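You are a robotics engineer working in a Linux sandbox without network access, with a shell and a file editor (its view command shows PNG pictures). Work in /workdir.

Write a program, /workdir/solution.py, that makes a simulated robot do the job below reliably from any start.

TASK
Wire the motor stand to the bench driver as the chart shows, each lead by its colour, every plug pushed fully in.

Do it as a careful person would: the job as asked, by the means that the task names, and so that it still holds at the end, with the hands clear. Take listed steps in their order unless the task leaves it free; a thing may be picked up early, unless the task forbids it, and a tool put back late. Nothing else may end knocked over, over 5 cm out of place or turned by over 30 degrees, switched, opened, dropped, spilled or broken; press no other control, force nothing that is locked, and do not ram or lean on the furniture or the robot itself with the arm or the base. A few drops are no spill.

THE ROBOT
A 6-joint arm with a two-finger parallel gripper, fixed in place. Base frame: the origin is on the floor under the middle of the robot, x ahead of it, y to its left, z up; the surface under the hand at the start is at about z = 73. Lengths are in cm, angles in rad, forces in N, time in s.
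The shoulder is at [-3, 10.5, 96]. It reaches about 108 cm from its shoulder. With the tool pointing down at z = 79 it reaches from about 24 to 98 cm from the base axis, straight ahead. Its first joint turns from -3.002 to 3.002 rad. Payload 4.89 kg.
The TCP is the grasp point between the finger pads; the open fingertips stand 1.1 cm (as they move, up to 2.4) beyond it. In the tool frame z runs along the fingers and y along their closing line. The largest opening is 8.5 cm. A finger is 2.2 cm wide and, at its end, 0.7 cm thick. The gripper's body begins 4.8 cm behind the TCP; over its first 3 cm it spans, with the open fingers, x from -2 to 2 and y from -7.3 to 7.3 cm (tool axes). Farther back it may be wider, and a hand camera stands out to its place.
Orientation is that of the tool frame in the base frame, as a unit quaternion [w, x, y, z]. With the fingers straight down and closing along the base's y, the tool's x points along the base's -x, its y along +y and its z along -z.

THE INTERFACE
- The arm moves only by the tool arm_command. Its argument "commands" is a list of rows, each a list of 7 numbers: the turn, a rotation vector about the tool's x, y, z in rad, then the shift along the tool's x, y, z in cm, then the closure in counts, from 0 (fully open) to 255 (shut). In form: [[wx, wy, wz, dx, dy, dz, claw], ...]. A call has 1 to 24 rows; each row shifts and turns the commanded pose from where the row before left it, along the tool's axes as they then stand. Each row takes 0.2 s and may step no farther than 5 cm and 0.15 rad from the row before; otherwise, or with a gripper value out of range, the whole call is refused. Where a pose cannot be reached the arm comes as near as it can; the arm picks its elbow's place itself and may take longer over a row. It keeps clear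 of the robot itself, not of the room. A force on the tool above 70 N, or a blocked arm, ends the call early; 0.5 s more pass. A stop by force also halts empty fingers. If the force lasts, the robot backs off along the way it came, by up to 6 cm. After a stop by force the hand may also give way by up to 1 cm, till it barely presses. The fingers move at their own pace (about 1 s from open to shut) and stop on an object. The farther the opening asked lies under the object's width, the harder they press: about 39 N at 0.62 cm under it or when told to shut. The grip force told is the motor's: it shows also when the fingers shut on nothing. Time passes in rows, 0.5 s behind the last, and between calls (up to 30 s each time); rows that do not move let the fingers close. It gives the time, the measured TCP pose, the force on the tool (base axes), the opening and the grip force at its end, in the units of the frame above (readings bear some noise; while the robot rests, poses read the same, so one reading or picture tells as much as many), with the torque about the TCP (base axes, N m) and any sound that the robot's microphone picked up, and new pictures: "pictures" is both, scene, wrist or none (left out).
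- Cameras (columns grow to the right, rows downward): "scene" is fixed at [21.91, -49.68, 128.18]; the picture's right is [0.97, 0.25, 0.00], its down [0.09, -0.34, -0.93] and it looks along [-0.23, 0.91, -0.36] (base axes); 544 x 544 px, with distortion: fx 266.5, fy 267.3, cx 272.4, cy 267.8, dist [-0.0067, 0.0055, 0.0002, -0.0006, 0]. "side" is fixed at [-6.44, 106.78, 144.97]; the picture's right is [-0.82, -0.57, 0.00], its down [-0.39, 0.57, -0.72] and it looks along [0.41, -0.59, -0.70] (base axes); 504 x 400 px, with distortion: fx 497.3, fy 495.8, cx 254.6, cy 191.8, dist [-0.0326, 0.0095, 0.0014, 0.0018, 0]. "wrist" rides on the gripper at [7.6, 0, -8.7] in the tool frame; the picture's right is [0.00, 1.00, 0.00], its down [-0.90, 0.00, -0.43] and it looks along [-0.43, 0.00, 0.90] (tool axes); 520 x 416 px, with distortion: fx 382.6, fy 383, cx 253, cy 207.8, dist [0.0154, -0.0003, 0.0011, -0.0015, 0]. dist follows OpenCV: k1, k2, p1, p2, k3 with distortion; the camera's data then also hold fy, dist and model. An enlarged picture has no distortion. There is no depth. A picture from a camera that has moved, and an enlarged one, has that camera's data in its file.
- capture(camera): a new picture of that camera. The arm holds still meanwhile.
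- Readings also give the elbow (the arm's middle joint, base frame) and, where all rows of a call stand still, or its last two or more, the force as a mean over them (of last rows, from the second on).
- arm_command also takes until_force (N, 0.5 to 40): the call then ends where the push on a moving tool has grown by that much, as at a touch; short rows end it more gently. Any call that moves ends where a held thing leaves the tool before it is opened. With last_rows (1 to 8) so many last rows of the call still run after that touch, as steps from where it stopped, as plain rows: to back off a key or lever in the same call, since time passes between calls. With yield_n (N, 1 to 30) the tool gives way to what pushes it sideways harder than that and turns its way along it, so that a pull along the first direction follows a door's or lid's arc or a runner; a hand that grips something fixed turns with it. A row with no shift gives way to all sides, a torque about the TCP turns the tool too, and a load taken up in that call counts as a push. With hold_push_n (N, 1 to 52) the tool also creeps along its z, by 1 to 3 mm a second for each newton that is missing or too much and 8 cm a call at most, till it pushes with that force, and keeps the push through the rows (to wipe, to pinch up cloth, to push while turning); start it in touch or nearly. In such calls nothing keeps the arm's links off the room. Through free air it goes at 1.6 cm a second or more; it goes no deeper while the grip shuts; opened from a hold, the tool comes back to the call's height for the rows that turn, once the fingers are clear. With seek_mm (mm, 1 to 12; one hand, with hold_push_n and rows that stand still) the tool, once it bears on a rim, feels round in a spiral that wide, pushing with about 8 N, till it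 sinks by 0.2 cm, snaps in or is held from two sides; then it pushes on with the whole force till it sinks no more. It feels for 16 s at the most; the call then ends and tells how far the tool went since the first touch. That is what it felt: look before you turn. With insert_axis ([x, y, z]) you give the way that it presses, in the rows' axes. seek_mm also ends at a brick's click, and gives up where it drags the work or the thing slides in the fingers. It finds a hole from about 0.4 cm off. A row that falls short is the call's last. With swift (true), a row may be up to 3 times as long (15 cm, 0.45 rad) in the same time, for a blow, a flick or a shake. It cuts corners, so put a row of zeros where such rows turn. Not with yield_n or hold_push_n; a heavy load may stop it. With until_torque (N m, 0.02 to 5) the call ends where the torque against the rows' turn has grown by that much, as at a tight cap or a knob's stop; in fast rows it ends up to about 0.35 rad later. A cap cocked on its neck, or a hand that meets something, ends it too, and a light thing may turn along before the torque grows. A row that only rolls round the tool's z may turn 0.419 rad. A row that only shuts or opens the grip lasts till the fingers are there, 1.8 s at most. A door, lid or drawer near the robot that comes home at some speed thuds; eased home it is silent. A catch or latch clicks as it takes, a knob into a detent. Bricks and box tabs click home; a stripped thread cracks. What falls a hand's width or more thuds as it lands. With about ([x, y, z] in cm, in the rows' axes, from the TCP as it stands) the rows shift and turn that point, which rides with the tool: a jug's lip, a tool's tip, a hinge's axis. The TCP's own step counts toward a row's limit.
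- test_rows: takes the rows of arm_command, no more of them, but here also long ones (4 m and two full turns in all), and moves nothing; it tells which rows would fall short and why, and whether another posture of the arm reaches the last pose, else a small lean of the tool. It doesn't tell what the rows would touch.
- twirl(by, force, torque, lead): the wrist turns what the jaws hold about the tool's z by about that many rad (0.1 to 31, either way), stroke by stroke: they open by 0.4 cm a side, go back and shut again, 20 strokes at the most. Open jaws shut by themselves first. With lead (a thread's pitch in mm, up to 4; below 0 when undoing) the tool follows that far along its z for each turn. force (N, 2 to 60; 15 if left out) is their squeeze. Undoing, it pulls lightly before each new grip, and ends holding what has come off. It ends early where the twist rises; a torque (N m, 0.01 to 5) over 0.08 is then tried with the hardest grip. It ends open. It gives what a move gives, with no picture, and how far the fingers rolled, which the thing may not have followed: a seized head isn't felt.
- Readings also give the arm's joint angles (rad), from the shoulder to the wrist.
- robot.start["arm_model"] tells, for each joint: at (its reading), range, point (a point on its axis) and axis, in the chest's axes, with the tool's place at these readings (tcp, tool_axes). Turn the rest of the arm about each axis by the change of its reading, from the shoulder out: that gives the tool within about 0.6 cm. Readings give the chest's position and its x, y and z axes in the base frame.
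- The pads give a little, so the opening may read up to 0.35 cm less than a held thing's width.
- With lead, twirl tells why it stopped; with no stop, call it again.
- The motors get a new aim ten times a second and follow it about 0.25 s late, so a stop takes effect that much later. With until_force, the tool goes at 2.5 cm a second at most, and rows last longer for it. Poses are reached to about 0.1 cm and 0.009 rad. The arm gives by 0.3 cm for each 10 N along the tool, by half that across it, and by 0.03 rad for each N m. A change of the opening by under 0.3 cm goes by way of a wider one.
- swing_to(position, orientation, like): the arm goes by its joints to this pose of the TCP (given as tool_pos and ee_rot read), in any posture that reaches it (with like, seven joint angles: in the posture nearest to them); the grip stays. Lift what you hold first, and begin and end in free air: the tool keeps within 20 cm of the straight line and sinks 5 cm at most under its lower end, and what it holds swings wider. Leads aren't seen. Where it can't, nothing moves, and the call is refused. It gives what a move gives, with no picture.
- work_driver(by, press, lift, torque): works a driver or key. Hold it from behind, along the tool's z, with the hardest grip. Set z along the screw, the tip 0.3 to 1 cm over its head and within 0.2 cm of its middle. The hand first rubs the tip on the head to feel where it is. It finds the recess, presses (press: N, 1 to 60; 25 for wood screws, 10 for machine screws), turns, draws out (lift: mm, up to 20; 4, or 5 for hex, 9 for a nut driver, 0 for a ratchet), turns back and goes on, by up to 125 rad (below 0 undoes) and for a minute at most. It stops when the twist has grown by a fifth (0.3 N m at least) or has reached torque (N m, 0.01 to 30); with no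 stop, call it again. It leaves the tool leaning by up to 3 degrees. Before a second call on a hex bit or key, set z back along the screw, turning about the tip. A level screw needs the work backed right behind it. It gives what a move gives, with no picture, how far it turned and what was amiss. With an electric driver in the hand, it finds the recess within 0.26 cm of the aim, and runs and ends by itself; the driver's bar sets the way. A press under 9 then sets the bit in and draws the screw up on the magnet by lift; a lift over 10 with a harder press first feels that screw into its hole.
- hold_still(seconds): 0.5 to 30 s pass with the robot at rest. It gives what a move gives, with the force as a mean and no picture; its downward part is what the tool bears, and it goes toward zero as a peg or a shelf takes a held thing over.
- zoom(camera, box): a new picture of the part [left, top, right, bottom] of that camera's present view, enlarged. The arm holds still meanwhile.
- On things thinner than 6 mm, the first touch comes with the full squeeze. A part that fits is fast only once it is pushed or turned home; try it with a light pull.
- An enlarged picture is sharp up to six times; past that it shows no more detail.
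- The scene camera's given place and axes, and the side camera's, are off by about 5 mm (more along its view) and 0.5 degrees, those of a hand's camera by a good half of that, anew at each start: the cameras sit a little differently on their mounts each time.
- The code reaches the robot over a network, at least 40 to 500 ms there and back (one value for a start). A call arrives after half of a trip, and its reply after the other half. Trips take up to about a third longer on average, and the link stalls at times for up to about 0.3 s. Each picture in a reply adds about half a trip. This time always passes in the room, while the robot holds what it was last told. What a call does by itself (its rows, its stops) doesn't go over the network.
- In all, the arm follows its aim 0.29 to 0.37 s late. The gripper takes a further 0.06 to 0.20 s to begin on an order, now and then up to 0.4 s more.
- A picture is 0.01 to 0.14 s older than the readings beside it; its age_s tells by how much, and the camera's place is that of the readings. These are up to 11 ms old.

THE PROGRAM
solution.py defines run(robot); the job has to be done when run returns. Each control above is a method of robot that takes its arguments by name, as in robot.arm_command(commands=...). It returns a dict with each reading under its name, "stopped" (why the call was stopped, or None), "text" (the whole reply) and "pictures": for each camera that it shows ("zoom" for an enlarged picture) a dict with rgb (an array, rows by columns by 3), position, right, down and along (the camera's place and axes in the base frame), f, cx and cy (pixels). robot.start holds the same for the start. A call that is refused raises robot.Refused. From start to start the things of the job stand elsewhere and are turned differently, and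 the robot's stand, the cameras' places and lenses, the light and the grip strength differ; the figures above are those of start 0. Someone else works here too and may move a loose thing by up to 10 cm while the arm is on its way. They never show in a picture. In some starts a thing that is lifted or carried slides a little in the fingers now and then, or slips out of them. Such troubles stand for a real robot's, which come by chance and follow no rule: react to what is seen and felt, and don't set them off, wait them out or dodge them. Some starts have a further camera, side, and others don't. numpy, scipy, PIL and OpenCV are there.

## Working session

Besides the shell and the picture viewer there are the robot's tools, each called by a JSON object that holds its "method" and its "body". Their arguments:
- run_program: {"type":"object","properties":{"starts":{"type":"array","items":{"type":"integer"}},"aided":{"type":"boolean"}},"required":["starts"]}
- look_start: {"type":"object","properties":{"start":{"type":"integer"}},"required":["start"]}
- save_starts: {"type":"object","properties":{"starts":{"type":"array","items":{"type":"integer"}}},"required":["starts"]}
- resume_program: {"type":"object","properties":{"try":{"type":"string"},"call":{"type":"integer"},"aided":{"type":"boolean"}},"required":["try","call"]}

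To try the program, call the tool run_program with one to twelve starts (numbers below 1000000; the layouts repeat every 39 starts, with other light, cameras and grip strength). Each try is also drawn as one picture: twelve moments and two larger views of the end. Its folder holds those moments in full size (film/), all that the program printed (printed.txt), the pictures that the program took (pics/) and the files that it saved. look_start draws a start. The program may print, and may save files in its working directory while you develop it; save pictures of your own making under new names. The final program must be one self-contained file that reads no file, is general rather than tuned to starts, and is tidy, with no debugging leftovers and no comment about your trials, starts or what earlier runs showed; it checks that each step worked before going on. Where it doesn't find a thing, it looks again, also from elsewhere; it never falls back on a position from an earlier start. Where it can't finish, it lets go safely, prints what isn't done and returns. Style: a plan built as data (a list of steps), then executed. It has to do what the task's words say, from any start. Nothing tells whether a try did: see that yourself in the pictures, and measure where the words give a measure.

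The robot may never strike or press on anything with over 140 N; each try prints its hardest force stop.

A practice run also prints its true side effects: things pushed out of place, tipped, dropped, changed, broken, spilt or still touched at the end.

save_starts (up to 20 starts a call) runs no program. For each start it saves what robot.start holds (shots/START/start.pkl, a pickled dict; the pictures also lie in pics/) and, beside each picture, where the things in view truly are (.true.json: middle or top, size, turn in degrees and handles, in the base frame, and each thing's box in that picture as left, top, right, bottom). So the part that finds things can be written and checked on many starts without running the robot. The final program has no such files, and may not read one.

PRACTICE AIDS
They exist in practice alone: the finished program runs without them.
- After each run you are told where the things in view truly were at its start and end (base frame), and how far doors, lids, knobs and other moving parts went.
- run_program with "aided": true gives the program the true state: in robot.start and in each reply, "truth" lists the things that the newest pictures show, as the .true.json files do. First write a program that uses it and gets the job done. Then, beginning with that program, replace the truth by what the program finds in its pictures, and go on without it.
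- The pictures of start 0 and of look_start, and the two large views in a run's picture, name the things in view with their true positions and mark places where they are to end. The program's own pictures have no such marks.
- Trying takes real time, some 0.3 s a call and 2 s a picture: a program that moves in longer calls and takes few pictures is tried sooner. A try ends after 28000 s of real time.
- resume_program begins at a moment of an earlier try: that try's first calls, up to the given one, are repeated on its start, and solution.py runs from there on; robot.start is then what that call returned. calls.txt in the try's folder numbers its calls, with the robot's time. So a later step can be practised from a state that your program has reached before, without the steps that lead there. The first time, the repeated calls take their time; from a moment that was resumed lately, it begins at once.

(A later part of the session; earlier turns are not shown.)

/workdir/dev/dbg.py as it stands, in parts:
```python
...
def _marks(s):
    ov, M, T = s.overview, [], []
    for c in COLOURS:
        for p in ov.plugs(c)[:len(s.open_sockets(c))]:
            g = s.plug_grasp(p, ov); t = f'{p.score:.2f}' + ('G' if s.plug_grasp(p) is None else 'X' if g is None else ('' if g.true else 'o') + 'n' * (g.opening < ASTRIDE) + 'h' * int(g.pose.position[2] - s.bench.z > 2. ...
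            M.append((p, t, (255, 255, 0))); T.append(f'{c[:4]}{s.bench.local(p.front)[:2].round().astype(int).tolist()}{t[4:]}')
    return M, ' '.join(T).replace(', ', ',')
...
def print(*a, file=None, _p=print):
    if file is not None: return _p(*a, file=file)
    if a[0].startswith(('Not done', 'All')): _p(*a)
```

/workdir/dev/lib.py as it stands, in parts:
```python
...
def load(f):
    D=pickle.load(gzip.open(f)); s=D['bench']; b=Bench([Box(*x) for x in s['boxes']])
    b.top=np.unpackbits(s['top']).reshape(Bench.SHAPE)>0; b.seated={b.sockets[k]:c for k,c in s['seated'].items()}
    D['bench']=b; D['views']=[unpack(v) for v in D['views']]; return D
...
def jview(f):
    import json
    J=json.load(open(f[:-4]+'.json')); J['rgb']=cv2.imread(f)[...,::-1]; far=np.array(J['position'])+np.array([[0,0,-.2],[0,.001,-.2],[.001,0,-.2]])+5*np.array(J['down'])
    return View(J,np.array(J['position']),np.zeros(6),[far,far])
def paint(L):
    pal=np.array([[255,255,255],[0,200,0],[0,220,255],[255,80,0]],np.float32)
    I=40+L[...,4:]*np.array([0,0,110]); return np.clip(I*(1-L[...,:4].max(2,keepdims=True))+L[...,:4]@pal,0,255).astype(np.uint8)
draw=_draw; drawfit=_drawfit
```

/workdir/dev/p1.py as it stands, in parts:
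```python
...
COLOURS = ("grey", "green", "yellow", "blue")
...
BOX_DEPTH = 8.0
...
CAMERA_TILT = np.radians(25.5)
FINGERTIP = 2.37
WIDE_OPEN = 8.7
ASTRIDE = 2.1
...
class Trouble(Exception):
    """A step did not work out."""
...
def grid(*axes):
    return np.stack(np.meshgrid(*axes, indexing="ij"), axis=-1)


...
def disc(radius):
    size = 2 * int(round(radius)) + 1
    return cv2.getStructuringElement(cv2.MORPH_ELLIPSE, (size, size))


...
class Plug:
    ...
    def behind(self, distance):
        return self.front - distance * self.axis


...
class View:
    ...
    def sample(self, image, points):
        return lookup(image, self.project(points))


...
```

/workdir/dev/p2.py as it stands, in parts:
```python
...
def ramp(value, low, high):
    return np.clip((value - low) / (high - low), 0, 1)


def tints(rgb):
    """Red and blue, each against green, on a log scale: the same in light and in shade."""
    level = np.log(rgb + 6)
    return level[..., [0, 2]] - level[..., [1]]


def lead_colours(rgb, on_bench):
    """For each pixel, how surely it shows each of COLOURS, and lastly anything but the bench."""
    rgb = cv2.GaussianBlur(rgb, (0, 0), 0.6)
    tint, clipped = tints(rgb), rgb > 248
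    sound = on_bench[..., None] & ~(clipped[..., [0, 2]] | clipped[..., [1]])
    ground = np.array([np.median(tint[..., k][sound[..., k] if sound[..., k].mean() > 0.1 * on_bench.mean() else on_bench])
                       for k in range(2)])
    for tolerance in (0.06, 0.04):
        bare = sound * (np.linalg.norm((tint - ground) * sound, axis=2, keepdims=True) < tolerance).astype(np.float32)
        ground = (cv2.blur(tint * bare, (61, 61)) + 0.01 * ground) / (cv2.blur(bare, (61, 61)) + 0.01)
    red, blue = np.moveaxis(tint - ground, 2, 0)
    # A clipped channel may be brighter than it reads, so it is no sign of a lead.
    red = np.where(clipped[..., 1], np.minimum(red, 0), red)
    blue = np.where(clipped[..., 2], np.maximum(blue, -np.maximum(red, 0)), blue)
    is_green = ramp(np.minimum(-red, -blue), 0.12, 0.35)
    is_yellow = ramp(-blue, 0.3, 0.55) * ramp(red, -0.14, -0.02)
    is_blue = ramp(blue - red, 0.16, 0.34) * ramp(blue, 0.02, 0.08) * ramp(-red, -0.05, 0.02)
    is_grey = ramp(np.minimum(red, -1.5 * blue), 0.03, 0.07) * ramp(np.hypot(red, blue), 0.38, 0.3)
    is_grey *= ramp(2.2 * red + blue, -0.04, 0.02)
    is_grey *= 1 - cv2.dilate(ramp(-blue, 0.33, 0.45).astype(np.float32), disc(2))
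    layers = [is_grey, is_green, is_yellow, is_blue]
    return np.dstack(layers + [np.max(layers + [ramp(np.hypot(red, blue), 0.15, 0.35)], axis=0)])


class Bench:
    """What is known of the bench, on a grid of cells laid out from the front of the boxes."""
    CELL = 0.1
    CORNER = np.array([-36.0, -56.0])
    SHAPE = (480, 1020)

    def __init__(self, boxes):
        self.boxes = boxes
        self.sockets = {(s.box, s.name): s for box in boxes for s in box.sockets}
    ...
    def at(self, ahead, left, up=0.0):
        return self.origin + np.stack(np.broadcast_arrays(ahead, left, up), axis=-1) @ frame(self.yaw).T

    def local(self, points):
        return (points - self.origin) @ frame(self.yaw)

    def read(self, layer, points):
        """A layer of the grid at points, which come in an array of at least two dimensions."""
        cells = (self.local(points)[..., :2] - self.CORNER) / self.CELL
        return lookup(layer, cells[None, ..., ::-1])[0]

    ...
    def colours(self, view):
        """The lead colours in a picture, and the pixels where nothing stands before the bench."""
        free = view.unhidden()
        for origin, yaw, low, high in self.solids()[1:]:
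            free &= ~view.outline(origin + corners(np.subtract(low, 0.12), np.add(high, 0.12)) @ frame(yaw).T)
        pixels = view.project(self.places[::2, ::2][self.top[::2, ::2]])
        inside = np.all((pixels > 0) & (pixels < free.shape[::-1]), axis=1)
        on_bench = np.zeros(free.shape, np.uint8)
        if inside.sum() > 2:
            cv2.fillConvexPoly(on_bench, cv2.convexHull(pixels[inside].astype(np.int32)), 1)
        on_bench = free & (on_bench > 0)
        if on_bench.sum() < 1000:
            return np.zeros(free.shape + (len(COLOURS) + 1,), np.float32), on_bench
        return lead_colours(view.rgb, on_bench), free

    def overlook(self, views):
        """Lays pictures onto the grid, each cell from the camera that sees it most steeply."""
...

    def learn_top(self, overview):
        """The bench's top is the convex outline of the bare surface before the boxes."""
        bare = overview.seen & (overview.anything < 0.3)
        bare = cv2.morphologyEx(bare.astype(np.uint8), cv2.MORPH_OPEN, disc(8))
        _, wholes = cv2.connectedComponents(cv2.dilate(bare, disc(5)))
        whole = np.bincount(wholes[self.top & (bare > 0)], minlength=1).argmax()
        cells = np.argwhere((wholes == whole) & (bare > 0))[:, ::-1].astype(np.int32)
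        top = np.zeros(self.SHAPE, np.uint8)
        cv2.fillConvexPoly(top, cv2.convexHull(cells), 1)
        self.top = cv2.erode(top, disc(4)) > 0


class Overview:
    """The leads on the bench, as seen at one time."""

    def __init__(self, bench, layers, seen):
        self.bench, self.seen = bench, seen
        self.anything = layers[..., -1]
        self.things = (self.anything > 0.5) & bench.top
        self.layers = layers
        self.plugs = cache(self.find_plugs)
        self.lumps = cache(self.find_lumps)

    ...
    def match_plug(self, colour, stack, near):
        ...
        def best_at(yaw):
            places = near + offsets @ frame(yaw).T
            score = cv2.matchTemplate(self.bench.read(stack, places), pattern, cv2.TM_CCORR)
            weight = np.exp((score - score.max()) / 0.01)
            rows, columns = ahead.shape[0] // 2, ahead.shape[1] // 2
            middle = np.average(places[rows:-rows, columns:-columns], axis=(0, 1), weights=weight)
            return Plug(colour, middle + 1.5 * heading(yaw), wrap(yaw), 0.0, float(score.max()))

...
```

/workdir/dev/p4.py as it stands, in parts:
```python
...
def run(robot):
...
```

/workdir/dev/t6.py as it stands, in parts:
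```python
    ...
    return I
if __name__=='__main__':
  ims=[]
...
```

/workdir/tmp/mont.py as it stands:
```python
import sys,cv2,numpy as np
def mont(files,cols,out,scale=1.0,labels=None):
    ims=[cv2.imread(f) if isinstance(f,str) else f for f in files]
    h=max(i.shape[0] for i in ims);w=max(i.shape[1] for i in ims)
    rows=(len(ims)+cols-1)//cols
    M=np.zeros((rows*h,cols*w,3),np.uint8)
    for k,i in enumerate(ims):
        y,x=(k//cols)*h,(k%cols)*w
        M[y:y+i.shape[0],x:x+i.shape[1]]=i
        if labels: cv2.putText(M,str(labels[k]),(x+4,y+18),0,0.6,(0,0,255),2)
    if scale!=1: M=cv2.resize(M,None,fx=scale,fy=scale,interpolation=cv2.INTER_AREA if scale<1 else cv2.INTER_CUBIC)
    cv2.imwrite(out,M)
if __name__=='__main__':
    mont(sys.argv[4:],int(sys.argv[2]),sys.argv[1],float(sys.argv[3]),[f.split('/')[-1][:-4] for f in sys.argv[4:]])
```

View /workdir/tmp/m1.png

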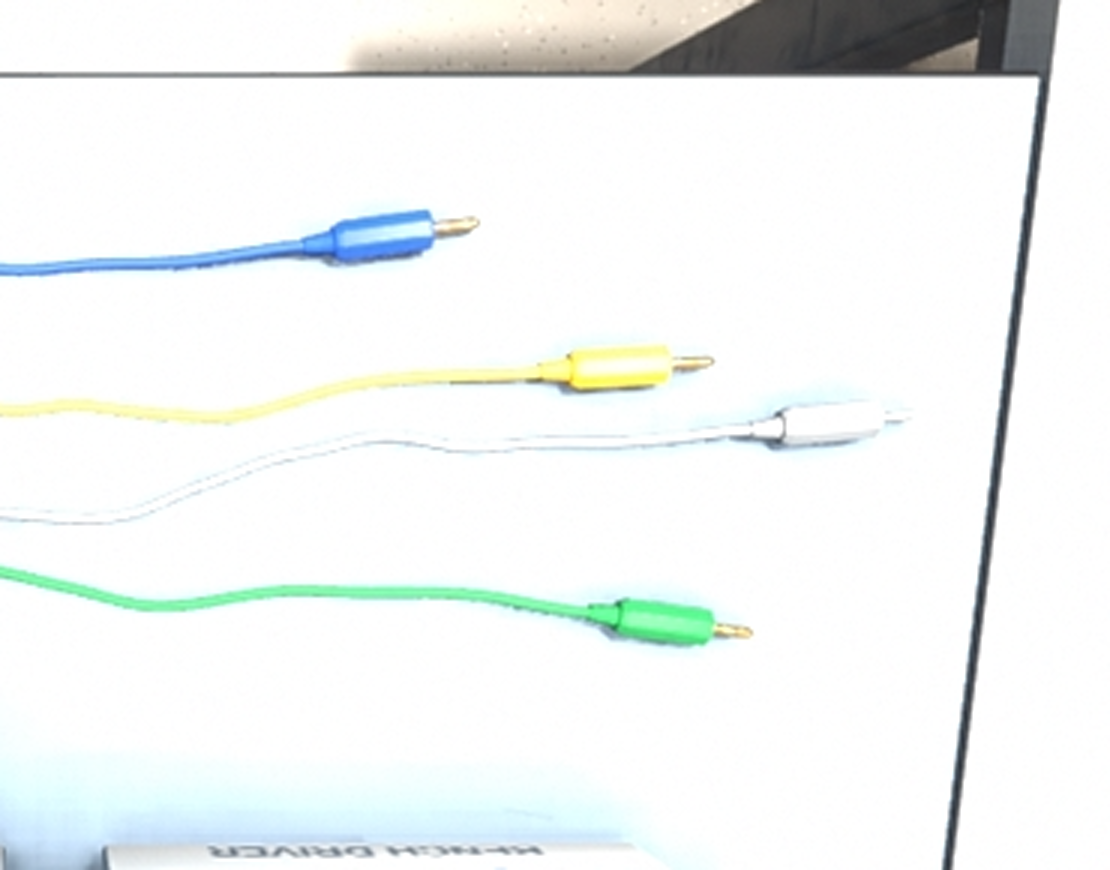

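```bash
cd /workdir/dev; cat > t14.py <<'E'
from lib import *
import collections,json
D=load('../runs/018_start24/map001.pkz'); b=D['bench']
R=collections.defaultdict(list)
for f in sorted(glob.glob('../runs/018_start24/pics/*_zoom.png')+glob.glob('../runs/018_start24/pics/*_wrist.png')):
    v=jview(f); l=b.local(v.position).round().astype(int); vals=[]
    for a,le in ((-4,-30),(-3,-5),(-5,12),(-5,24),(-22.5,20)):
        P=b.at(*grid(np.linspace(a-.7,a+.7,5),np.linspace(le-1,le+1,5)).transpose(2,0,1)); S=v.sample(v.rgb,P)[...,0]
        vals.append(np.median(S) if S.min()>0 else np.nan)
    R[tuple(l.tolist())].append(vals)
import warnings; warnings.simplefilter('ignore')
for k in sorted(R,key=lambda k:(k[2]>45,k[1])):
    A=np.array(R[k])
    if not np.isnan(A).all() and (k[2]>24): print(k,len(A),np.nanmedian(A,0).round(),np.nanmin(A,0).round())
E
python3 t14.py
```

```text
(-23, -22, 37) 1 [136. 190.  nan  nan  nan] [136. 190.  nan  nan  nan]
(-3, -9, 26) 2 [ nan 195.  nan  nan  nan] [ nan 191.  nan  nan  nan]
(-4, -9, 26) 2 [ nan 204.  nan  nan  nan] [ nan 190.  nan  nan  nan]
(-27, -2, 33) 1 [ nan 192. 225.  nan  nan] [ nan 192. 225.  nan  nan]
(-14, 0, 25) 1 [ nan 153. 213.  nan  nan] [ nan 153. 213.  nan  nan]
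(-3, 9, 26) 5 [ nan  nan 241.  nan  nan] [ nan  nan 229.  nan  nan]
(-15, -38, 50) 5 [168. 195.  nan  nan  nan] [159. 183.  nan  nan  nan]
(-15, -31, 50) 33 [172. 203.  nan  nan  nan] [160. 188.  nan  nan  nan]
(-15, -31, 49) 1 [172. 205.  nan  nan  nan] [172. 205.  nan  nan  nan]
(-15, -22, 50) 61 [170. 200.  nan  nan  nan] [153. 182.  nan  nan  nan]
(-15, -17, 50) 10 [169. 200.  nan  nan  nan] [161. 191.  nan  nan  nan]
(-15, -10, 50) 5 [ nan 199. 237. 234. 239.] [ nan 192. 228. 225. 230.]
(-15, -3, 50) 30 [ nan 200. 243. 239. 246.] [ nan 176. 212. 209. 214.]
(-15, -3, 49) 4 [ nan 197. 240. 236. 244.] [ nan 190. 231. 228. 235.]
(-15, 6, 50) 59 [ nan 191. 241. 239. 246.] [ nan 172. 218. 215. 222.]
(-16, 6, 50) 1 [ nan 181. 232. 229. 237.] [ nan 181. 232. 229. 237.]
(-15, 6, 49) 1 [ nan 192. 242. 240. 248.] [ nan 192. 242. 240. 248.]
(-15, 11, 50) 10 [ nan 191. 246. 244. 252.] [ nan 178. 229. 227. 234.]
```

{"method": "save_starts", "body": {"starts": [5000,5001,5002,5003,5004,5005,5006,5007,5008,5009,5010,5011,5012,5013,5014,5015,5016,5017,5018,5019]}}

```text
shots/5000: start.pkl, pics/000_scene.true.json, pics/000_wrist.true.json, pics/000_side.true.json
shots/5001: start.pkl, pics/000_scene.true.json, pics/000_wrist.true.json, pics/000_side.true.json
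shots/5002: start.pkl, pics/000_scene.true.json, pics/000_wrist.true.json, pics/000_side.true.json
shots/5003: start.pkl, pics/000_scene.true.json, pics/000_wrist.true.json, pics/000_side.true.json
shots/5004: start.pkl, pics/000_scene.true.json, pics/000_wrist.true.json, pics/000_side.true.json
shots/5005: start.pkl, pics/000_scene.true.json, pics/000_wrist.true.json, pics/000_side.true.json
shots/5006: start.pkl, pics/000_scene.true.json, pics/000_wrist.true.json, pics/000_side.true.json
shots/5007: start.pkl, pics/000_scene.true.json, pics/000_wrist.true.json, pics/000_side.true.json
shots/5008: start.pkl, pics/000_scene.true.json, pics/000_wrist.true.json, pics/000_side.true.json
shots/5009: start.pkl, pics/000_scene.true.json, pics/000_wrist.true.json, pics/000_side.true.json
shots/5010: start.pkl, pics/000_scene.true.json, pics/000_wrist.true.json, pics/000_side.true.json
shots/5011: start.pkl, pics/000_scene.true.json, pics/000_wrist.true.json, pics/000_side.true.json
shots/5012: start.pkl, pics/000_scene.true.json, pics/000_wrist.true.json, pics/000_side.true.json
shots/5013: start.pkl, pics/000_scene.true.json, pics/000_wrist.true.json, pics/000_side.true.json
shots/5014: start.pkl, pics/000_scene.true.json, pics/000_wrist.true.json, pics/000_side.true.json
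shots/5015: start.pkl, pics/000_scene.true.json, pics/000_wrist.true.json, pics/000_side.true.json
shots/5016: start.pkl, pics/000_scene.true.json, pics/000_wrist.true.json, pics/000_side.true.json
shots/5017: start.pkl, pics/000_scene.true.json, pics/000_wrist.true.json, pics/000_side.true.json
shots/5018: start.pkl, pics/000_scene.true.json, pics/000_wrist.true.json, pics/000_side.true.json
shots/5019: start.pkl, pics/000_scene.true.json, pics/000_wrist.true.json, pics/000_side.true.json
```

{"method": "save_starts", "body": {"starts": [5020,5021,5022,5023,5024,5025,5026,5027,5028,5029,5030,5031,5032,5033,5034,5035,5036,5037,5038,5039]}}

```text
shots/5020: start.pkl, pics/000_scene.true.json, pics/000_wrist.true.json, pics/000_side.true.json
shots/5021: start.pkl, pics/000_scene.true.json, pics/000_wrist.true.json, pics/000_side.true.json
shots/5022: start.pkl, pics/000_scene.true.json, pics/000_wrist.true.json, pics/000_side.true.json
shots/5023: start.pkl, pics/000_scene.true.json, pics/000_wrist.true.json, pics/000_side.true.json
shots/5024: start.pkl, pics/000_scene.true.json, pics/000_wrist.true.json, pics/000_side.true.json
shots/5025: start.pkl, pics/000_scene.true.json, pics/000_wrist.true.json, pics/000_side.true.json
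shots/5026: start.pkl, pics/000_scene.true.json, pics/000_wrist.true.json, pics/000_side.true.json
shots/5027: start.pkl, pics/000_scene.true.json, pics/000_wrist.true.json, pics/000_side.true.json
shots/5028: start.pkl, pics/000_scene.true.json, pics/000_wrist.true.json, pics/000_side.true.json
shots/5029: start.pkl, pics/000_scene.true.json, pics/000_wrist.true.json, pics/000_side.true.json
shots/5030: start.pkl, pics/000_scene.true.json, pics/000_wrist.true.json, pics/000_side.true.json
shots/5031: start.pkl, pics/000_scene.true.json, pics/000_wrist.true.json, pics/000_side.true.json
shots/5032: start.pkl, pics/000_scene.true.json, pics/000_wrist.true.json, pics/000_side.true.json
shots/5033: start.pkl, pics/000_scene.true.json, pics/000_wrist.true.json, pics/000_side.true.json
shots/5034: start.pkl, pics/000_scene.true.json, pics/000_wrist.true.json, pics/000_side.true.json
shots/5035: start.pkl, pics/000_scene.true.json, pics/000_wrist.true.json, pics/000_side.true.json
shots/5036: start.pkl, pics/000_scene.true.json, pics/000_wrist.true.json, pics/000_side.true.json
shots/5037: start.pkl, pics/000_scene.true.json, pics/000_wrist.true.json, pics/000_side.true.json
shots/5038: start.pkl, pics/000_scene.true.json, pics/000_wrist.true.json, pics/000_side.true.json
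shots/5039: start.pkl, pics/000_scene.true.json, pics/000_wrist.true.json, pics/000_side.true.json
```

{"method": "save_starts", "body": {"starts": [5040,5041,5042,5043,5044,5045,5046,5047,5048,5049,5050,5051,5052,5053,5054,5055,5056,5057,5058,5059]}}

```text
shots/5040: start.pkl, pics/000_scene.true.json, pics/000_wrist.true.json, pics/000_side.true.json
shots/5041: start.pkl, pics/000_scene.true.json, pics/000_wrist.true.json, pics/000_side.true.json
shots/5042: start.pkl, pics/000_scene.true.json, pics/000_wrist.true.json, pics/000_side.true.json
shots/5043: start.pkl, pics/000_scene.true.json, pics/000_wrist.true.json, pics/000_side.true.json
shots/5044: start.pkl, pics/000_scene.true.json, pics/000_wrist.true.json, pics/000_side.true.json
shots/5045: start.pkl, pics/000_scene.true.json, pics/000_wrist.true.json, pics/000_side.true.json
shots/5046: start.pkl, pics/000_scene.true.json, pics/000_wrist.true.json, pics/000_side.true.json
shots/5047: start.pkl, pics/000_scene.true.json, pics/000_wrist.true.json, pics/000_side.true.json
shots/5048: start.pkl, pics/000_scene.true.json, pics/000_wrist.true.json, pics/000_side.true.json
shots/5049: start.pkl, pics/000_scene.true.json, pics/000_wrist.true.json, pics/000_side.true.json
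shots/5050: start.pkl, pics/000_scene.true.json, pics/000_wrist.true.json, pics/000_side.true.json
shots/5051: start.pkl, pics/000_scene.true.json, pics/000_wrist.true.json, pics/000_side.true.json
shots/5052: start.pkl, pics/000_scene.true.json, pics/000_wrist.true.json, pics/000_side.true.json
shots/5053: start.pkl, pics/000_scene.true.json, pics/000_wrist.true.json, pics/000_side.true.json
shots/5054: start.pkl, pics/000_scene.true.json, pics/000_wrist.true.json, pics/000_side.true.json
shots/5055: start.pkl, pics/000_scene.true.json, pics/000_wrist.true.json, pics/000_side.true.json
shots/5056: start.pkl, pics/000_scene.true.json, pics/000_wrist.true.json, pics/000_side.true.json
shots/5057: start.pkl, pics/000_scene.true.json, pics/000_wrist.true.json, pics/000_side.true.json
shots/5058: start.pkl, pics/000_scene.true.json, pics/000_wrist.true.json, pics/000_side.true.json
shots/5059: start.pkl, pics/000_scene.true.json, pics/000_wrist.true.json, pics/000_side.true.json
```

```bash
cd /workdir/dev; cat > t17.py <<'E'
from lib import *
import os
out=[]
for k in sorted(map(int,os.listdir('../shots'))):
    I=cv2.imread(f'../shots/{k}/pics/000_wrist.png')[...,::-1].astype(np.float32)
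    J=cv2.GaussianBlur(I,(0,0),1.5); t=tints(J); m=(t[...,0]<-0.03)&(t[...,0]>-0.32)&(t[...,1]>0.0)&(t[...,1]<0.25)&(J[...,1]>50)
    m=cv2.erode(m.astype(np.uint8),disc(6))>0
    S=J[m]; hi=S[S[:,1]>np.percentile(S[:,1],80)].mean(0); noise=np.std((I-J)[m][:,1])
    out.append((k,hi,noise,tints(np.median(S,0))*100,m.mean()))
out.sort(key=lambda o:o[1][1])
print(' '.join(f'{k}:{h[1]:.0f}' for k,h,*_ in out))
print('noise',' '.join(f'{k}:{n:.1f}' for k,h,n,*_ in sorted(out,key=lambda o:-o[2])[:10]))
print('red tint',' '.join(f'{o[0]}:{o[3][0]:.0f},{o[3][1]:.0f}' for o in (lambda L:L[:5]+L[-8:])(sorted(out,key=lambda o:o[3][0]))))
sel=out[:6]+out[-12:]
mont([f'../shots/{o[0]}/pics/000_wrist.png' for o in sel],6,'../tmp/m1.png',0.55,[o[0] for o in sel])
E
python3 t17.py
```

```text
5045:87 5006:147 5016:148 5036:151 5037:152 5014:156 5043:160 5001:160 5021:160 5020:160 29:161 3:163 5019:164 10:164 34:165 1:165 5030:166 5056:167 31:168 5048:168 5000:168 11:169 5024:170 5009:170 5047:170 21:171 15:172 5054:172 5046:172 5013:174 5042:174 5027:174 4:175 5032:176 5051:176 23:177 5053:178 5050:178 5044:179 5002:179 5017:179 5023:179 14:179 32:180 5058:181 33:181 5005:181 5059:182 5015:183 5025:183 13:184 28:184 5:185 25:185 9:186 5052:186 36:186 5057:188 5018:188 5038:189 5012:189 5010:189 19:189 7:190 5033:190 38:191 2:192 5049:192 5003:192 5008:198 5040:199 5004:199 5041:200 12:200 35:200 6:203 17:203 27:203 5007:204 37:204 18:206 30:207 5026:208 5034:209 5029:209 5039:209 20:210 8:211 22:219 5031:219 5022:225 5028:232 26:233 5035:233 24:236 5011:236 5055:240 16:246 0:246
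noise 30:8.0 32:5.4 5049:5.0 5002:4.9 16:4.9 5034:4.6 5:4.6 5024:4.4 5029:3.6 5035:3.6
red tint 20:-22,13 5033:-21,13 1:-19,15 11:-18,13 5057:-18,14 3:-9,5 5019:-8,8 5021:-8,7 5022:-8,5 5042:-7,6 5055:-7,4 21:-7,8 5030:-4,3
```

View /workdir/tmp/m1.png

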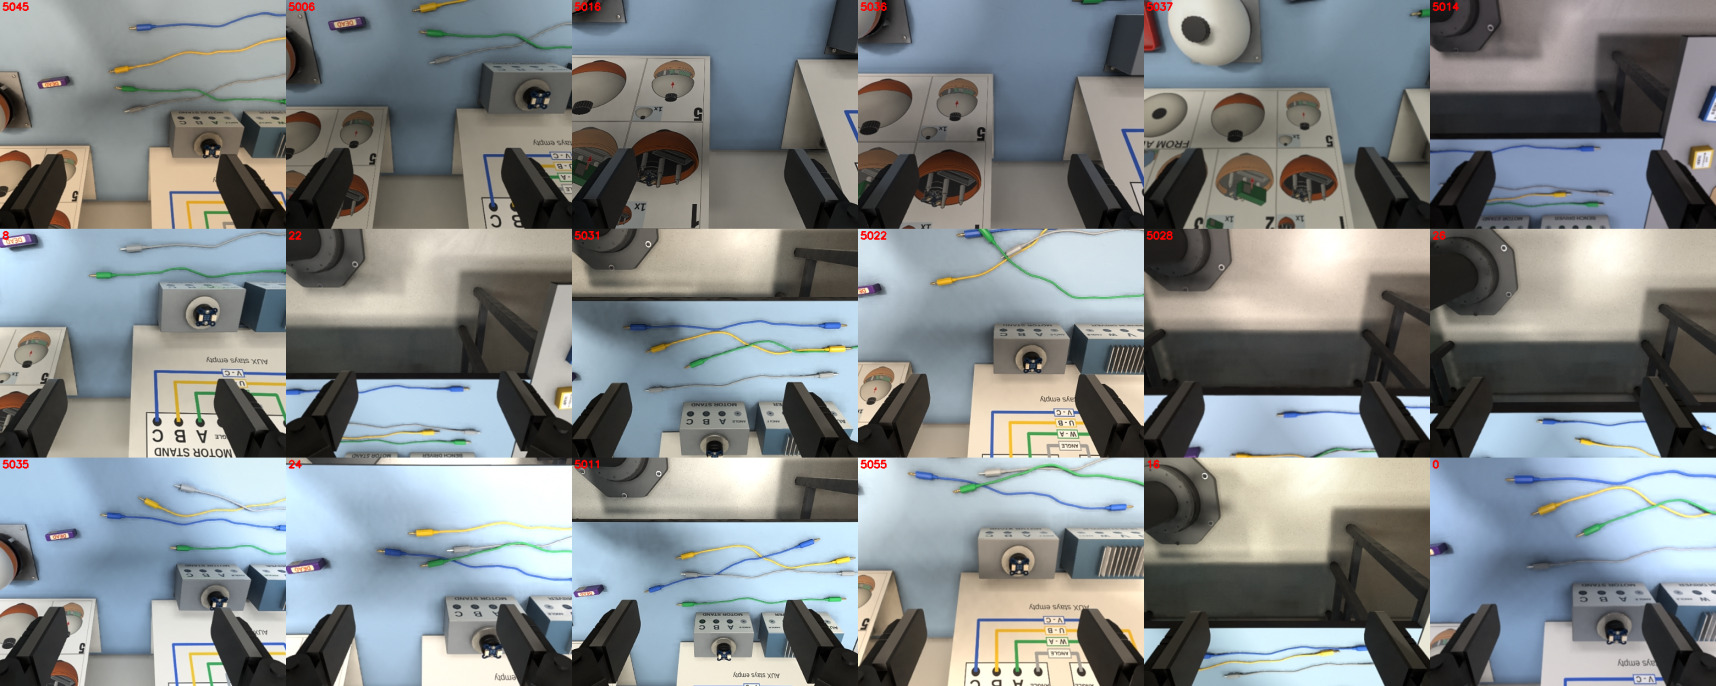

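```bash
cd /workdir/tmp; python3 - <<'E'
from mont import mont
import cv2,glob,json,numpy as np
F=sorted(glob.glob('/workdir/runs/018_start24/pics/*_wrist.png'))[:7]+sorted(glob.glob('/workdir/runs/018_start24/pics/*_zoom.png'))[:4]
Z=sorted(glob.glob('/workdir/runs/018_start24/pics/*_zoom.png'))
Z=[f for f in Z if json.load(open(f[:-4]+'.json'))['position'][2]<105 and json.load(open(f[:-4]+'.json'))['position'][1]>64]
F+=Z[:21:3]
print([ (f[-13:-4],int(cv2.imread(f).mean())) for f in F])
mont(F,6,'m1.png',0.55,[f[-13:-4] for f in F])
for k in (16,0,22,5045,5006,5011,5055,24,9):
    print(k,cv2.imread(f'/workdir/shots/{k}/pics/000_wrist.png').mean().round())
for k in (1,15,36): print(k,[int(cv2.imread(f).mean()) for f in sorted(glob.glob(f'/workdir/runs/018_start{k}/pics/*_wrist.png'))])
E
```

```text
[('000_wrist', 179), ('004_wrist', 177), ('007_wrist', 182), ('009_wrist', 186), ('012_wrist', 158), ('014_wrist', 162), ('017_wrist', 188), ('/021_zoom', 214), ('/023_zoom', 182), ('/026_zoom', 177), ('/028_zoom', 145), ('/125_zoom', 183), ('/206_zoom', 184), ('/505_zoom', 204), ('/922_zoom', 207)]
16 123.0
0 151.0
22 122.0
5045 133.0
5006 97.0
5011 156.0
5055 166.0
24 180.0
9 128.0
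1 [116, 129, 122, 116, 102, 116, 125]
15 [123, 130, 128, 133, 119, 122, 135]
36 [133, 135, 114, 118, 108, 113, 139]
```

View /workdir/tmp/m1.png

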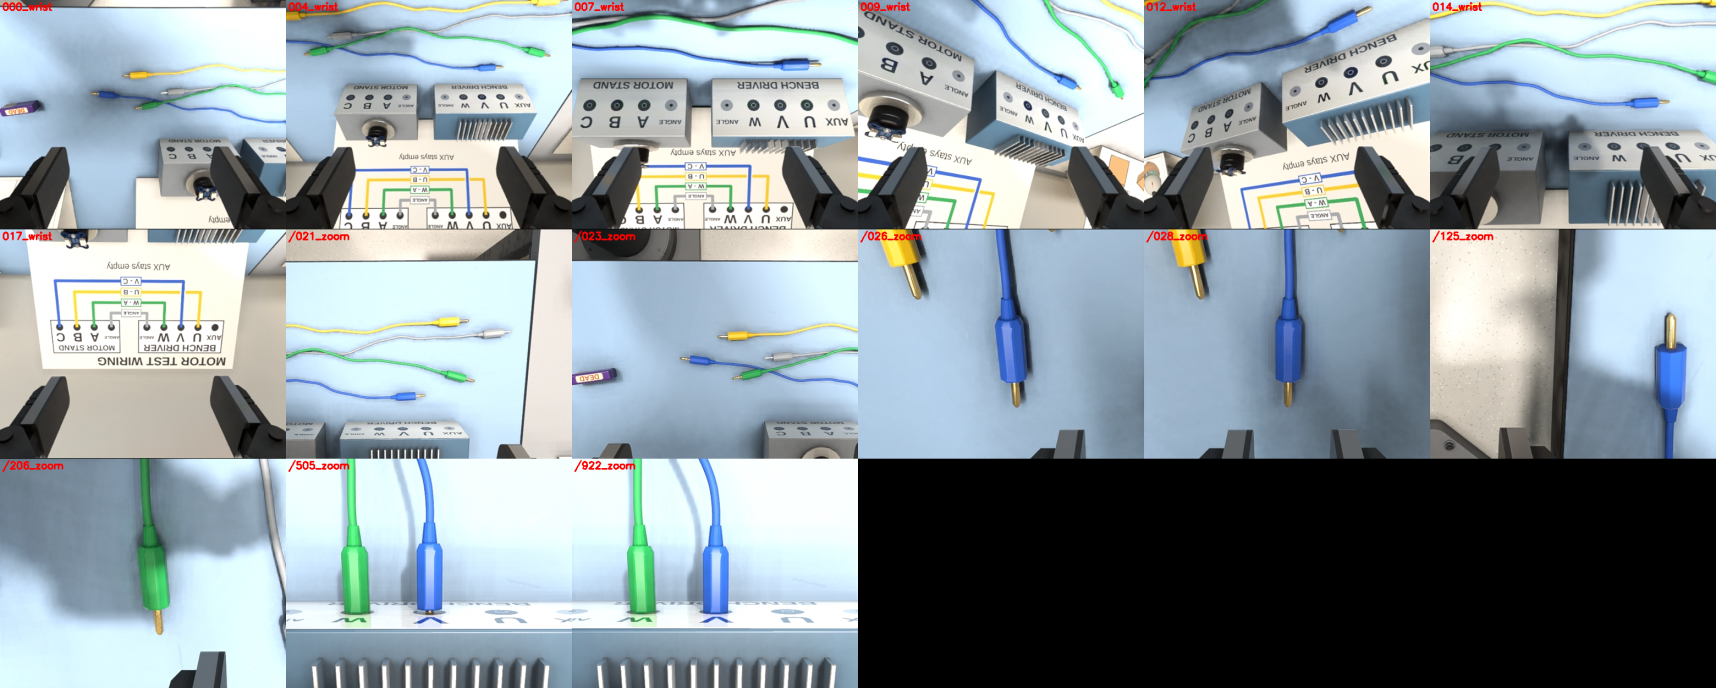

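```bash
cd /workdir/tmp; python3 - <<'E'
import cv2,os,numpy as np
o=[]
for k in sorted(map(int,os.listdir('../shots'))):
    I=cv2.imread(f'../shots/{k}/pics/000_wrist.png').astype(float); g=I.mean(2)
    sharp=np.percentile(np.abs(cv2.Laplacian(cv2.GaussianBlur(g,(0,0),0.6),cv2.CV_64F)),99.7)/np.percentile(np.abs(cv2.Laplacian(cv2.GaussianBlur(g,(0,0),2),cv2.CV_64F)),99.7)
    n=np.median(np.abs(g-cv2.blur(g,(3,3))))
    f=I[380:410,5:60].reshape(-1,3).mean(0)
    o.append((k,I.mean(),sharp,n,np.log(I[...,2].mean()/I[...,0].mean())))
for name,i,fmt in (('mean',1,'.0f'),('sharp',2,'.1f'),('noise',3,'.2f'),('warm',4,'.2f')):
    s=sorted(o,key=lambda x:x[i]); print(name,' '.join(f'{x[0]}:{x[i]:{fmt}}' for x in s[:7]),'...',f'{s[50][i]:{fmt}}','...',' '.join(f'{x[0]}:{x[i]:{fmt}}' for x in s[-9:]))
E
```

```text
mean 5030:78 5020:78 5009:83 34:85 5017:87 5044:88 14:92 ... 117 ... 28:146 5000:146 8:149 0:151 5022:154 5011:156 5035:159 5055:166 24:180
sharp 5053:2.9 1:3.0 25:3.1 5017:3.2 14:3.3 5020:3.3 5026:3.3 ... 5.3 ... 5047:7.8 5016:7.8 5040:7.9 30:8.1 2:8.5 5022:8.5 9:8.5 3:8.5 5011:8.6
noise 5020:0.48 5017:0.52 5021:0.52 5009:0.52 5014:0.52 5043:0.52 14:0.52 ... 0.56 ... 5049:0.70 5040:0.70 5015:0.70 5011:0.74 5005:0.78 5:0.78 5031:0.78 5004:0.78 30:0.81
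warm 20:-0.26 5057:-0.25 5053:-0.24 1:-0.23 5050:-0.22 0:-0.22 5047:-0.22 ... -0.05 ... 5007:0.09 5045:0.10 15:0.10 5029:0.11 3:0.12 5000:0.12 5020:0.12 5004:0.14 5030:0.22
```

```bash
cd /workdir/dev; cat > t18.py <<'E'
from lib import *
import cProfile,pstats
D=load('../runs/018_start1/map001.pkz'); b=D['bench']
def f():
    ov=b.overlook(D['views'])
    for c in COLOURS: ov.plugs(c)
cProfile.run('f()','/tmp/prof'); pstats.Stats('/tmp/prof').sort_stats('tottime').print_stats(8)
E
python3 t18.py | tail -16 | cut -c1-150
```

```text
         141486 function calls in 7.046 seconds

   Ordered by: internal time
   List reduced from 179 to 8 due to restriction <8>

   ncalls  tottime  percall  cumtime  percall filename:lineno(function)
      960    5.924    0.006    5.924    0.006 {matchTemplate}
       16    0.156    0.010    0.163    0.010 <string>:202(project)
      960    0.145    0.000    6.576    0.007 <string>:584(best_at)
      964    0.100    0.000    0.100    0.000 {remap}
     4943    0.081    0.000    0.081    0.000 {method 'reduce' of 'numpy.ufunc' objects}
      960    0.070    0.000    0.280    0.000 <string>:448(read)
        6    0.055    0.009    0.055    0.009 {dilate}
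      960    0.050    0.000    0.081    0.000 <string>:445(local)
```

```bash
cd /workdir/dev; python3 - <<'E'
import numpy as np,cv2,time
from scipy import signal
A=np.random.rand(127,37,3).astype(np.float32);P=np.random.rand(97,27,3).astype(np.float32)
def T(n,f):
    t=time.time()
    for _ in range(100): r=f()
    print(n,(time.time()-t)*10,'ms',r.shape,r.ravel()[5])
T('3ch',lambda:cv2.matchTemplate(A,P,cv2.TM_CCORR))
T('1ch',lambda:sum(cv2.matchTemplate(a,p,cv2.TM_CCORR) for a,p in zip(cv2.split(A),cv2.split(P))))
T('flat',lambda:cv2.matchTemplate(A.reshape(127,-1),P.reshape(97,-1),cv2.TM_CCORR)[:,::3])
T('einsum',lambda:np.einsum('abijk,ijk->ab',np.lib.stride_tricks.sliding_window_view(A,P.shape)[:,:,0],P))
E
```

```text
3ch 6.305990219116211 ms (31, 11) 1965.7776
1ch 6.1336565017700195 ms (31, 11) 1965.7776
flat 2.987077236175537 ms (31, 11) 1965.7776
einsum 0.6145095825195312 ms (31, 11) 1965.7772
```

```bash
cd /workdir/dev; cat > ed.py <<'E'
def sub(f, a, b):
    s=open(f).read(); assert s.count(a)==1,(f,a,s.count(a)); open(f,'w').write(s.replace(a,b))
def between(f, a, b, new):
    s=open(f).read(); i=s.index(a); j=s.index(b,i); open(f,'w').write(s[:i]+new+s[j:])
E
python3 - <<'E'
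from ed import *
sub('p1.py','import numpy as np\n','import numpy as np\nfrom numpy.lib.stride_tricks import sliding_window_view\n')
sub('p1.py','FINGERTIP = 2.37\n','CLIPPED = 248\nFINGERTIP = 2.37\n')
sub('p2.py','''score = cv2.matchTemplate(self.bench.read(stack, places), pattern, cv2.TM_CCORR)''','''windows = sliding_window_view(self.bench.read(stack, places), pattern.shape)[:, :, 0]
            score = np.einsum("abijk,ijk->ab", windows, pattern)''')
between('p2.py','def lead_colours(','class Bench:','''def bench_tint(tint, sound, on_bench):
    """The tint of the bare bench round each pixel; sound tells where a tint is not spoilt by clipping."""
    broad = cv2.erode(sound.astype(np.uint8), disc(5)) > 0
    ground = np.array([np.median(tint[..., k][broad[..., k] if broad[..., k].sum() > 300 else on_bench]) for k in range(2)])
    for tolerance in (0.06, 0.04):
        bare = sound * (np.linalg.norm((tint - ground) * sound, axis=2, keepdims=True) < tolerance).astype(np.float32)
        ground = (cv2.blur(tint * bare, (61, 61)) + 0.01 * ground) / (cv2.blur(bare, (61, 61)) + 0.01)
    return ground


def lead_colours(rgb, on_bench):
    """For each pixel, how surely it shows each of COLOURS, anything but the bench, and a dark line."""
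    rgb = cv2.GaussianBlur(rgb, (0, 0), 0.6)
    tint, clipped = tints(rgb), rgb > CLIPPED
    sound = on_bench[..., None] & ~(clipped[..., [0, 2]] | clipped[..., [1]])
    red, blue = np.moveaxis(tint - bench_tint(tint, sound, on_bench), 2, 0)
    # A clipped channel may be brighter than it reads, so it is no sign of a lead.
    red = np.where(clipped[..., 1], np.minimum(red, 0), red)
    blue = np.where(clipped[..., 2], np.maximum(blue, -np.maximum(red, 0)), blue)
    is_green = ramp(np.minimum(-red, -blue), 0.12, 0.35)
    is_yellow = ramp(0.1 * clipped[..., 1] - blue, 0.3, 0.55) * ramp(red, -0.14, -0.02)
    is_blue = ramp(blue - red, 0.16, 0.34) * ramp(blue, 0.02, 0.08) * ramp(-red, -0.05, 0.02)
    is_grey = ramp(np.minimum(red, -1.5 * blue), 0.03, 0.07) * ramp(np.hypot(red, blue), 0.38, 0.3)
    is_grey *= ramp(2.2 * red + blue, -0.04, 0.02)
    is_grey *= 1 - cv2.dilate(ramp(-blue, 0.33, 0.45).astype(np.float32), disc(2))
    leads = np.dstack([is_grey, is_green, is_yellow, is_blue]).astype(np.float32)
    # A highlight takes the colour that lies on both sides of it.
    leads = np.where(clipped[..., [1]], cv2.morphologyEx(leads, cv2.MORPH_CLOSE, disc(4)), leads)
    anything = np.maximum(leads.max(axis=2), ramp(np.hypot(red, blue), 0.15, 0.35))
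    shade = rgb.max(axis=2)
    return np.dstack([leads, anything, ramp(shade / (cv2.morphologyEx(shade, cv2.MORPH_CLOSE, disc(6)) + 1), 0.85, 0.7)])


''')
s=open('p2.py').read(); s=s.replace('len(COLOURS) + 1,','len(COLOURS) + 2,'); open('p2.py','w').write(s)
sub('p2.py','self.anything = layers[..., -1]\n','self.anything, self.lines = layers[..., -2], layers[..., -1]\n')
between('p2.py','    def learn_top(','class Overview','''    def learn_top(self, overview):
        """The bench's top is the convex outline of the bare surface before the boxes, up to its dark rim."""
        bare = overview.seen & (np.maximum(overview.anything, overview.lines) < 0.3)
        _, parts = cv2.connectedComponents(cv2.morphologyEx(bare.astype(np.uint8), cv2.MORPH_OPEN, disc(8)), connectivity=4)
        cells = np.argwhere(np.isin(parts, parts[self.top]) & (parts > 0))[:, ::-1].astype(np.int32)
        if len(cells) < self.top.sum() / 2:
            raise Trouble("the bench is not clear in the pictures")
        top = np.zeros(self.SHAPE, np.uint8)
        cv2.fillConvexPoly(top, cv2.convexHull(cells), 1)
        self.top = cv2.erode(top, disc(4)) > 0


''')
sub('lib.py','L[...,4:]','L[...,4:5]')
E
cat > t19.py <<'E'
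from lib import *
def evaluate(f,top=None,gain=1.0):
    D=load(f); b=D['bench']
    if top is not None: b.top=top
    for v in D['views']: v.rgb=np.clip(v.rgb*gain,0,255)
    ov=b.overlook(D['views']); T=[]
    for v in D['views']:
        for t in v.truth:
            if t['name'].endswith('plug') and 73<t['centre'][2]<74.8 and not any(u['name']==t['name'] and np.linalg.norm(np.subtract(u['centre'],t['centre']))<0.5 for u in T): T.append(t)
    out=[];marks=[]
    for c in COLOURS:
        n=2-sum(x==c for x in b.seated.values()); P=ov.plugs(c)[:n]; Tc=[np.array(t['centre']) for t in T if t['name']==c+' plug']
        marks+=[(p,f'{p.score:.2f}',(255,255,0)) for p in P]
        for t in Tc:
            if not any(np.linalg.norm((p.behind(0.7)-t)[:2])<0.9 for p in P): out.append(f'miss {c}{b.local(t)[:2].round()}')
        for p in P:
            if not any(np.linalg.norm((p.behind(0.7)-t)[:2])<0.9 for t in Tc): out.append(f'false {c}{b.local(p.front)[:2].round()}{p.score:.2f}')
    return D,ov,out,marks
def fresh_top(f,gain=1.0):
    D=load(f); b=Bench(D['bench'].boxes)
    for v in D['views']: v.rgb=np.clip(v.rgb*gain,0,255)
    b.learn_top(b.overlook(D['views'])); c=np.argwhere(b.top)*0.1+Bench.CORNER
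    return b.top,np.r_[c.min(0),c.max(0)].round(1)
if __name__=='__main__':
    F=sorted(glob.glob('../runs/018_start24/map*.pkz')); top,ext=fresh_top(F[0]); ims=[];lab=[]
    for f in F[:24]:
        D,ov,out,marks=evaluate(f,top); burnt=max((v.rgb[...,1]>248).mean() for v in D['views'])
        print(f[-10:-4],'burnt %.2f'%burnt,fresh_top(f)[1],out); ims.append(draw(ov,marks)[:330,:]); lab.append(f[-10:-4]+' %.2f'%burnt)
    mont(ims[:12],3,'../tmp/m1.png',0.7,lab)
E
python3 t19.py
```

```text
map001 burnt 0.33 [-23.9 -48.7   5.9  27.5] []
map003 burnt 0.68 [-23.9 -50.    9.3  27.5] []
map004 burnt 0.68 [-23.9 -49.9   8.9  27.5] []
map005 burnt 0.45 [-23.8 -50.1   9.1  27.6] []
map007 burnt 0.25 [-23.8 -49.9   9.1  27.6] []
map008 burnt 0.44 [-23.8 -48.5   5.9  27.5] []
map009 burnt 0.68 [-23.9 -56.   11.9  27.2] ['miss grey[-14.  23.]']
map010 burnt 0.60 [-23.9 -49.8   8.9  27.5] []
map011 burnt 0.27 [-23.9 -56.   11.9  27.1] []
map012 burnt 0.64 [-23.8 -48.7   5.9  27.4] []
map014 burnt 0.64 [-23.8 -48.6   5.8  27.5] []
map015 burnt 0.58 [-23.8 -48.6   5.9  27.5] []
map016 burnt 0.51 [-23.9 -56.   11.9  27.4] []
map020 burnt 0.25 [-23.8 -48.7   5.9  27.5] []
map024 burnt 0.48 [-23.9 -56.   11.9  27.3] []
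map026 burnt 0.63 [-23.9 -49.8   8.8  27.6] []
map028 burnt 0.64 [-23.8 -48.7   5.9  27.4] []
map030 burnt 0.30 [-23.9 -56.   11.9  27.3] []
map032 burnt 0.54 [-23.8 -48.8   6.   27.5] []
map034 burnt 0.59 [-23.8 -48.7   5.9  27.5] []
map036 burnt 0.61 [-23.8 -48.8   5.9  27.5] []
map038 burnt 0.54 [-23.8 -48.7   5.9  27.5] []
map040 burnt 0.44 [-23.8 -48.6   5.9  27.5] []
map042 burnt 0.62 [-23.9 -56.   11.9  27.2] ['miss grey[-14.  23.]']
```

View /workdir/tmp/m1.png

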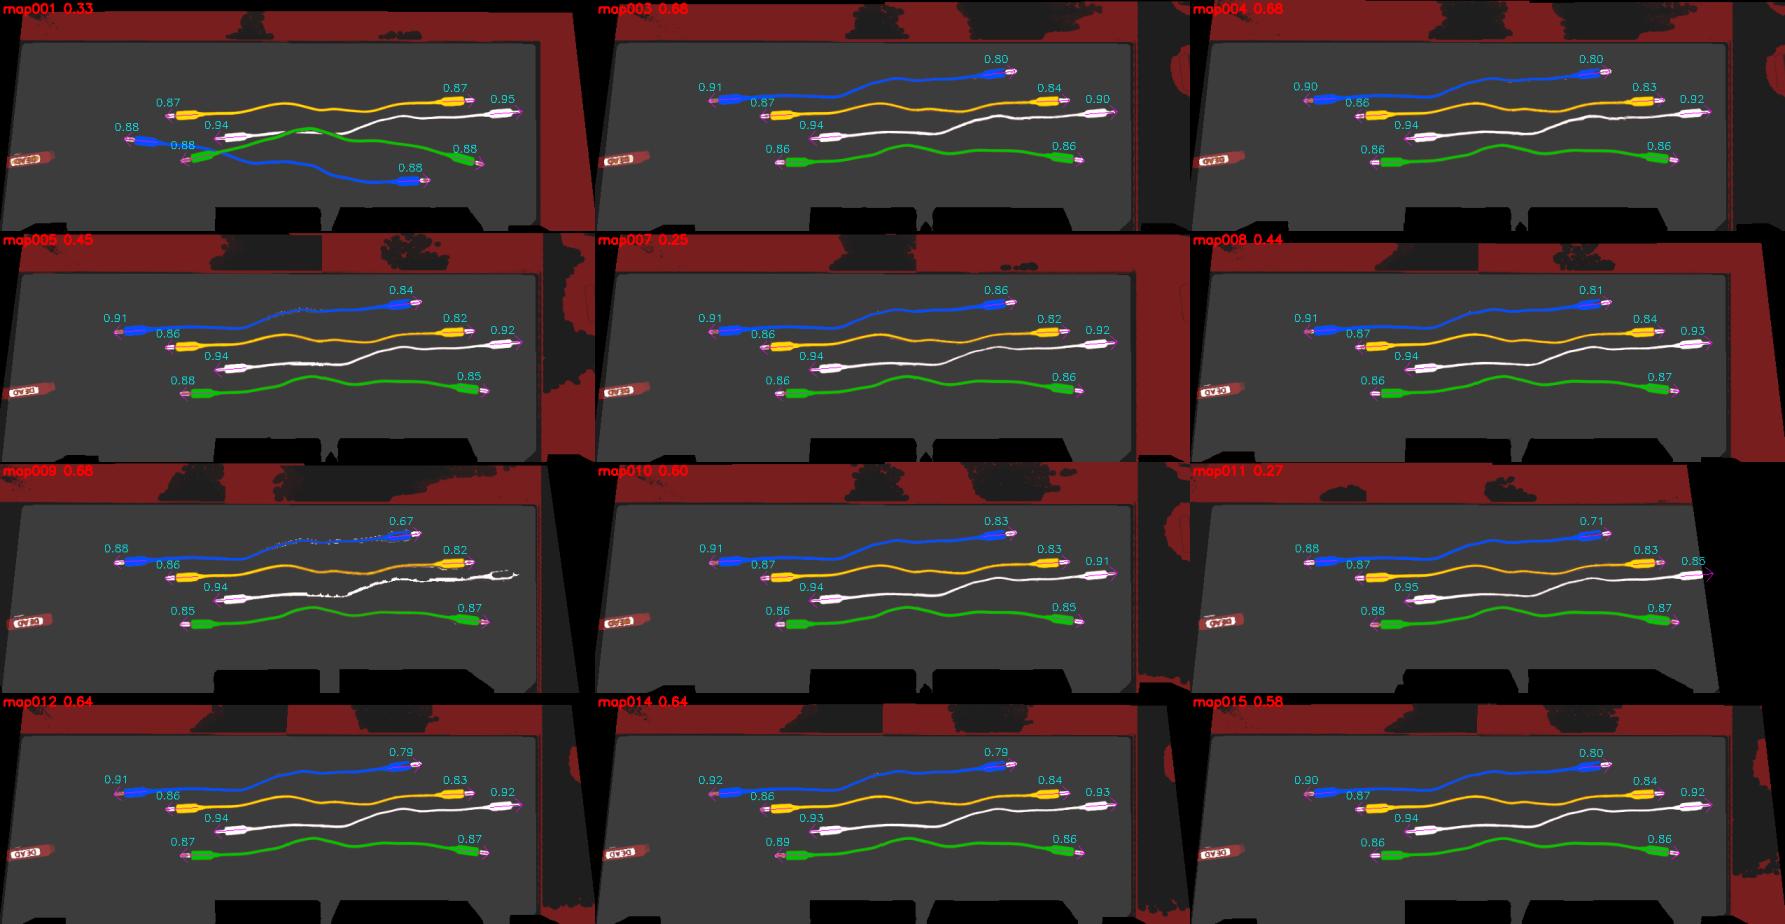

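```bash
cd /workdir/dev; python3 - <<'E'
from ed import *
sub('p2.py','np.where(clipped[..., [1]], cv2.morph','np.where(clipped.any(axis=2, keepdims=True), cv2.morph')
E
cat > t20.py <<'E'
from t19 import *
seen=set(); n=0
for f in sorted(glob.glob('../runs/01[468]*/map001.pkz')):
    k=f.split('start')[1].split('/')[0]
    if k in seen or k=='24': continue
    seen.add(k); D=load(f); m=max(np.median(v.rgb[100:250,:,1]) for v in D['views']); res=[]
    for target in (None,100,250,268):
        g=1 if target is None else target/m
        top,ext=fresh_top(f,g); _,ov,out,marks=evaluate(f,top,g)
        bad=abs(ext[0]+23.85)>0.3 or abs(ext[3]-27.5)>0.4
        res.append(f"{min(float(x[1]) for x in marks):.2f}"+(f' {out}' if out else '')+(f' TOP{ext}' if bad else ''))
    print(k,' | '.join(res),flush=True)
E
time python3 t20.py
```

```text
0 0.85 | 0.85 | 0.85 | 0.86
20 0.87 | 0.86 | 0.87 | 0.87
30 0.83 ['miss grey[-14. -15.]', 'false grey[ 11. -38.]0.83'] | 0.80 ['miss grey[-14. -15.]', 'false grey[ 11. -38.]0.83'] | 0.83 ['miss grey[-14. -15.]', 'false grey[ 11. -38.]0.83'] | 0.83 ['miss grey[-14. -15.]', 'false grey[ 11. -38.]0.83']
1 0.86 | 0.86 | 0.86 | 0.87
2 0.88 | 0.87 | 0.88 | 0.88
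22 0.86 | 0.85 | 0.86 | 0.86
33 0.71 | 0.71 | 0.71 | 0.72
36 0.88 | 0.88 | 0.88 | 0.88
5 0.88 | 0.88 | 0.88 | 0.88
6 0.87 | 0.87 | 0.87 | 0.87
7 0.86 | 0.86 | 0.86 | 0.86
15 0.86 | 0.86 | 0.86 | 0.86
8 0.87 | 0.87 | 0.87 | 0.87
real	2m8.704s
user	1m59.439s
sys	0m10.042s
```

```bash
cd /workdir/dev; python3 - <<'E'
from ed import *
sub('p2.py','''        self.top = cv2.erode(top, disc(4)) > 0
''','''        self.top = (cv2.erode(top, disc(4)) > 0) & (self.local(self.places)[..., 0] < BOX_DEPTH - 1)
''')
E
cat > t21.py <<'E'
from t19 import *
import random
F=sorted(glob.glob('../runs/01[68]*/map*.pkz')); random.seed(1); F=random.sample(F,70); tops={}
for f in sorted(F):
    d=f[:f.rindex('/')]
    if d not in tops: tops[d]=fresh_top(d+'/map001.pkz')[0]
    D,ov,out,marks=evaluate(f,tops[d]); b=D['bench']
    extra=[f'{c}{b.local(p.front)[:2].round()}{p.score:.2f}' for c in COLOURS for p in ov.plugs(c)[2-sum(x==c for x in b.seated.values()):]]
    if out or extra: print(f[8:-4],out,'extra',extra)
E
time python3 t21.py
```

```text
016_start1/map031 [] extra ['yellow[-14.  -4.]0.57']
016_start22/map011 [] extra ['yellow[-14. -18.]0.62', 'yellow[-15. -13.]0.60']
016_start36/map033 [] extra ['yellow[-11.   4.]0.56']
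016_start6/map023 [] extra ['blue[-15.  -0.]0.55']
018_start24/map042 ['miss grey[-14.  23.]'] extra []
018_start24/map070 [] extra ['grey[-11.   1.]0.60']
018_start33/map021 [] extra ['yellow[-13.   4.]0.58']
018_start7/map029 [] extra ['yellow[-15.  -7.]0.63']
real	3m3.368s
user	1m50.394s
sys	1m8.847s
```

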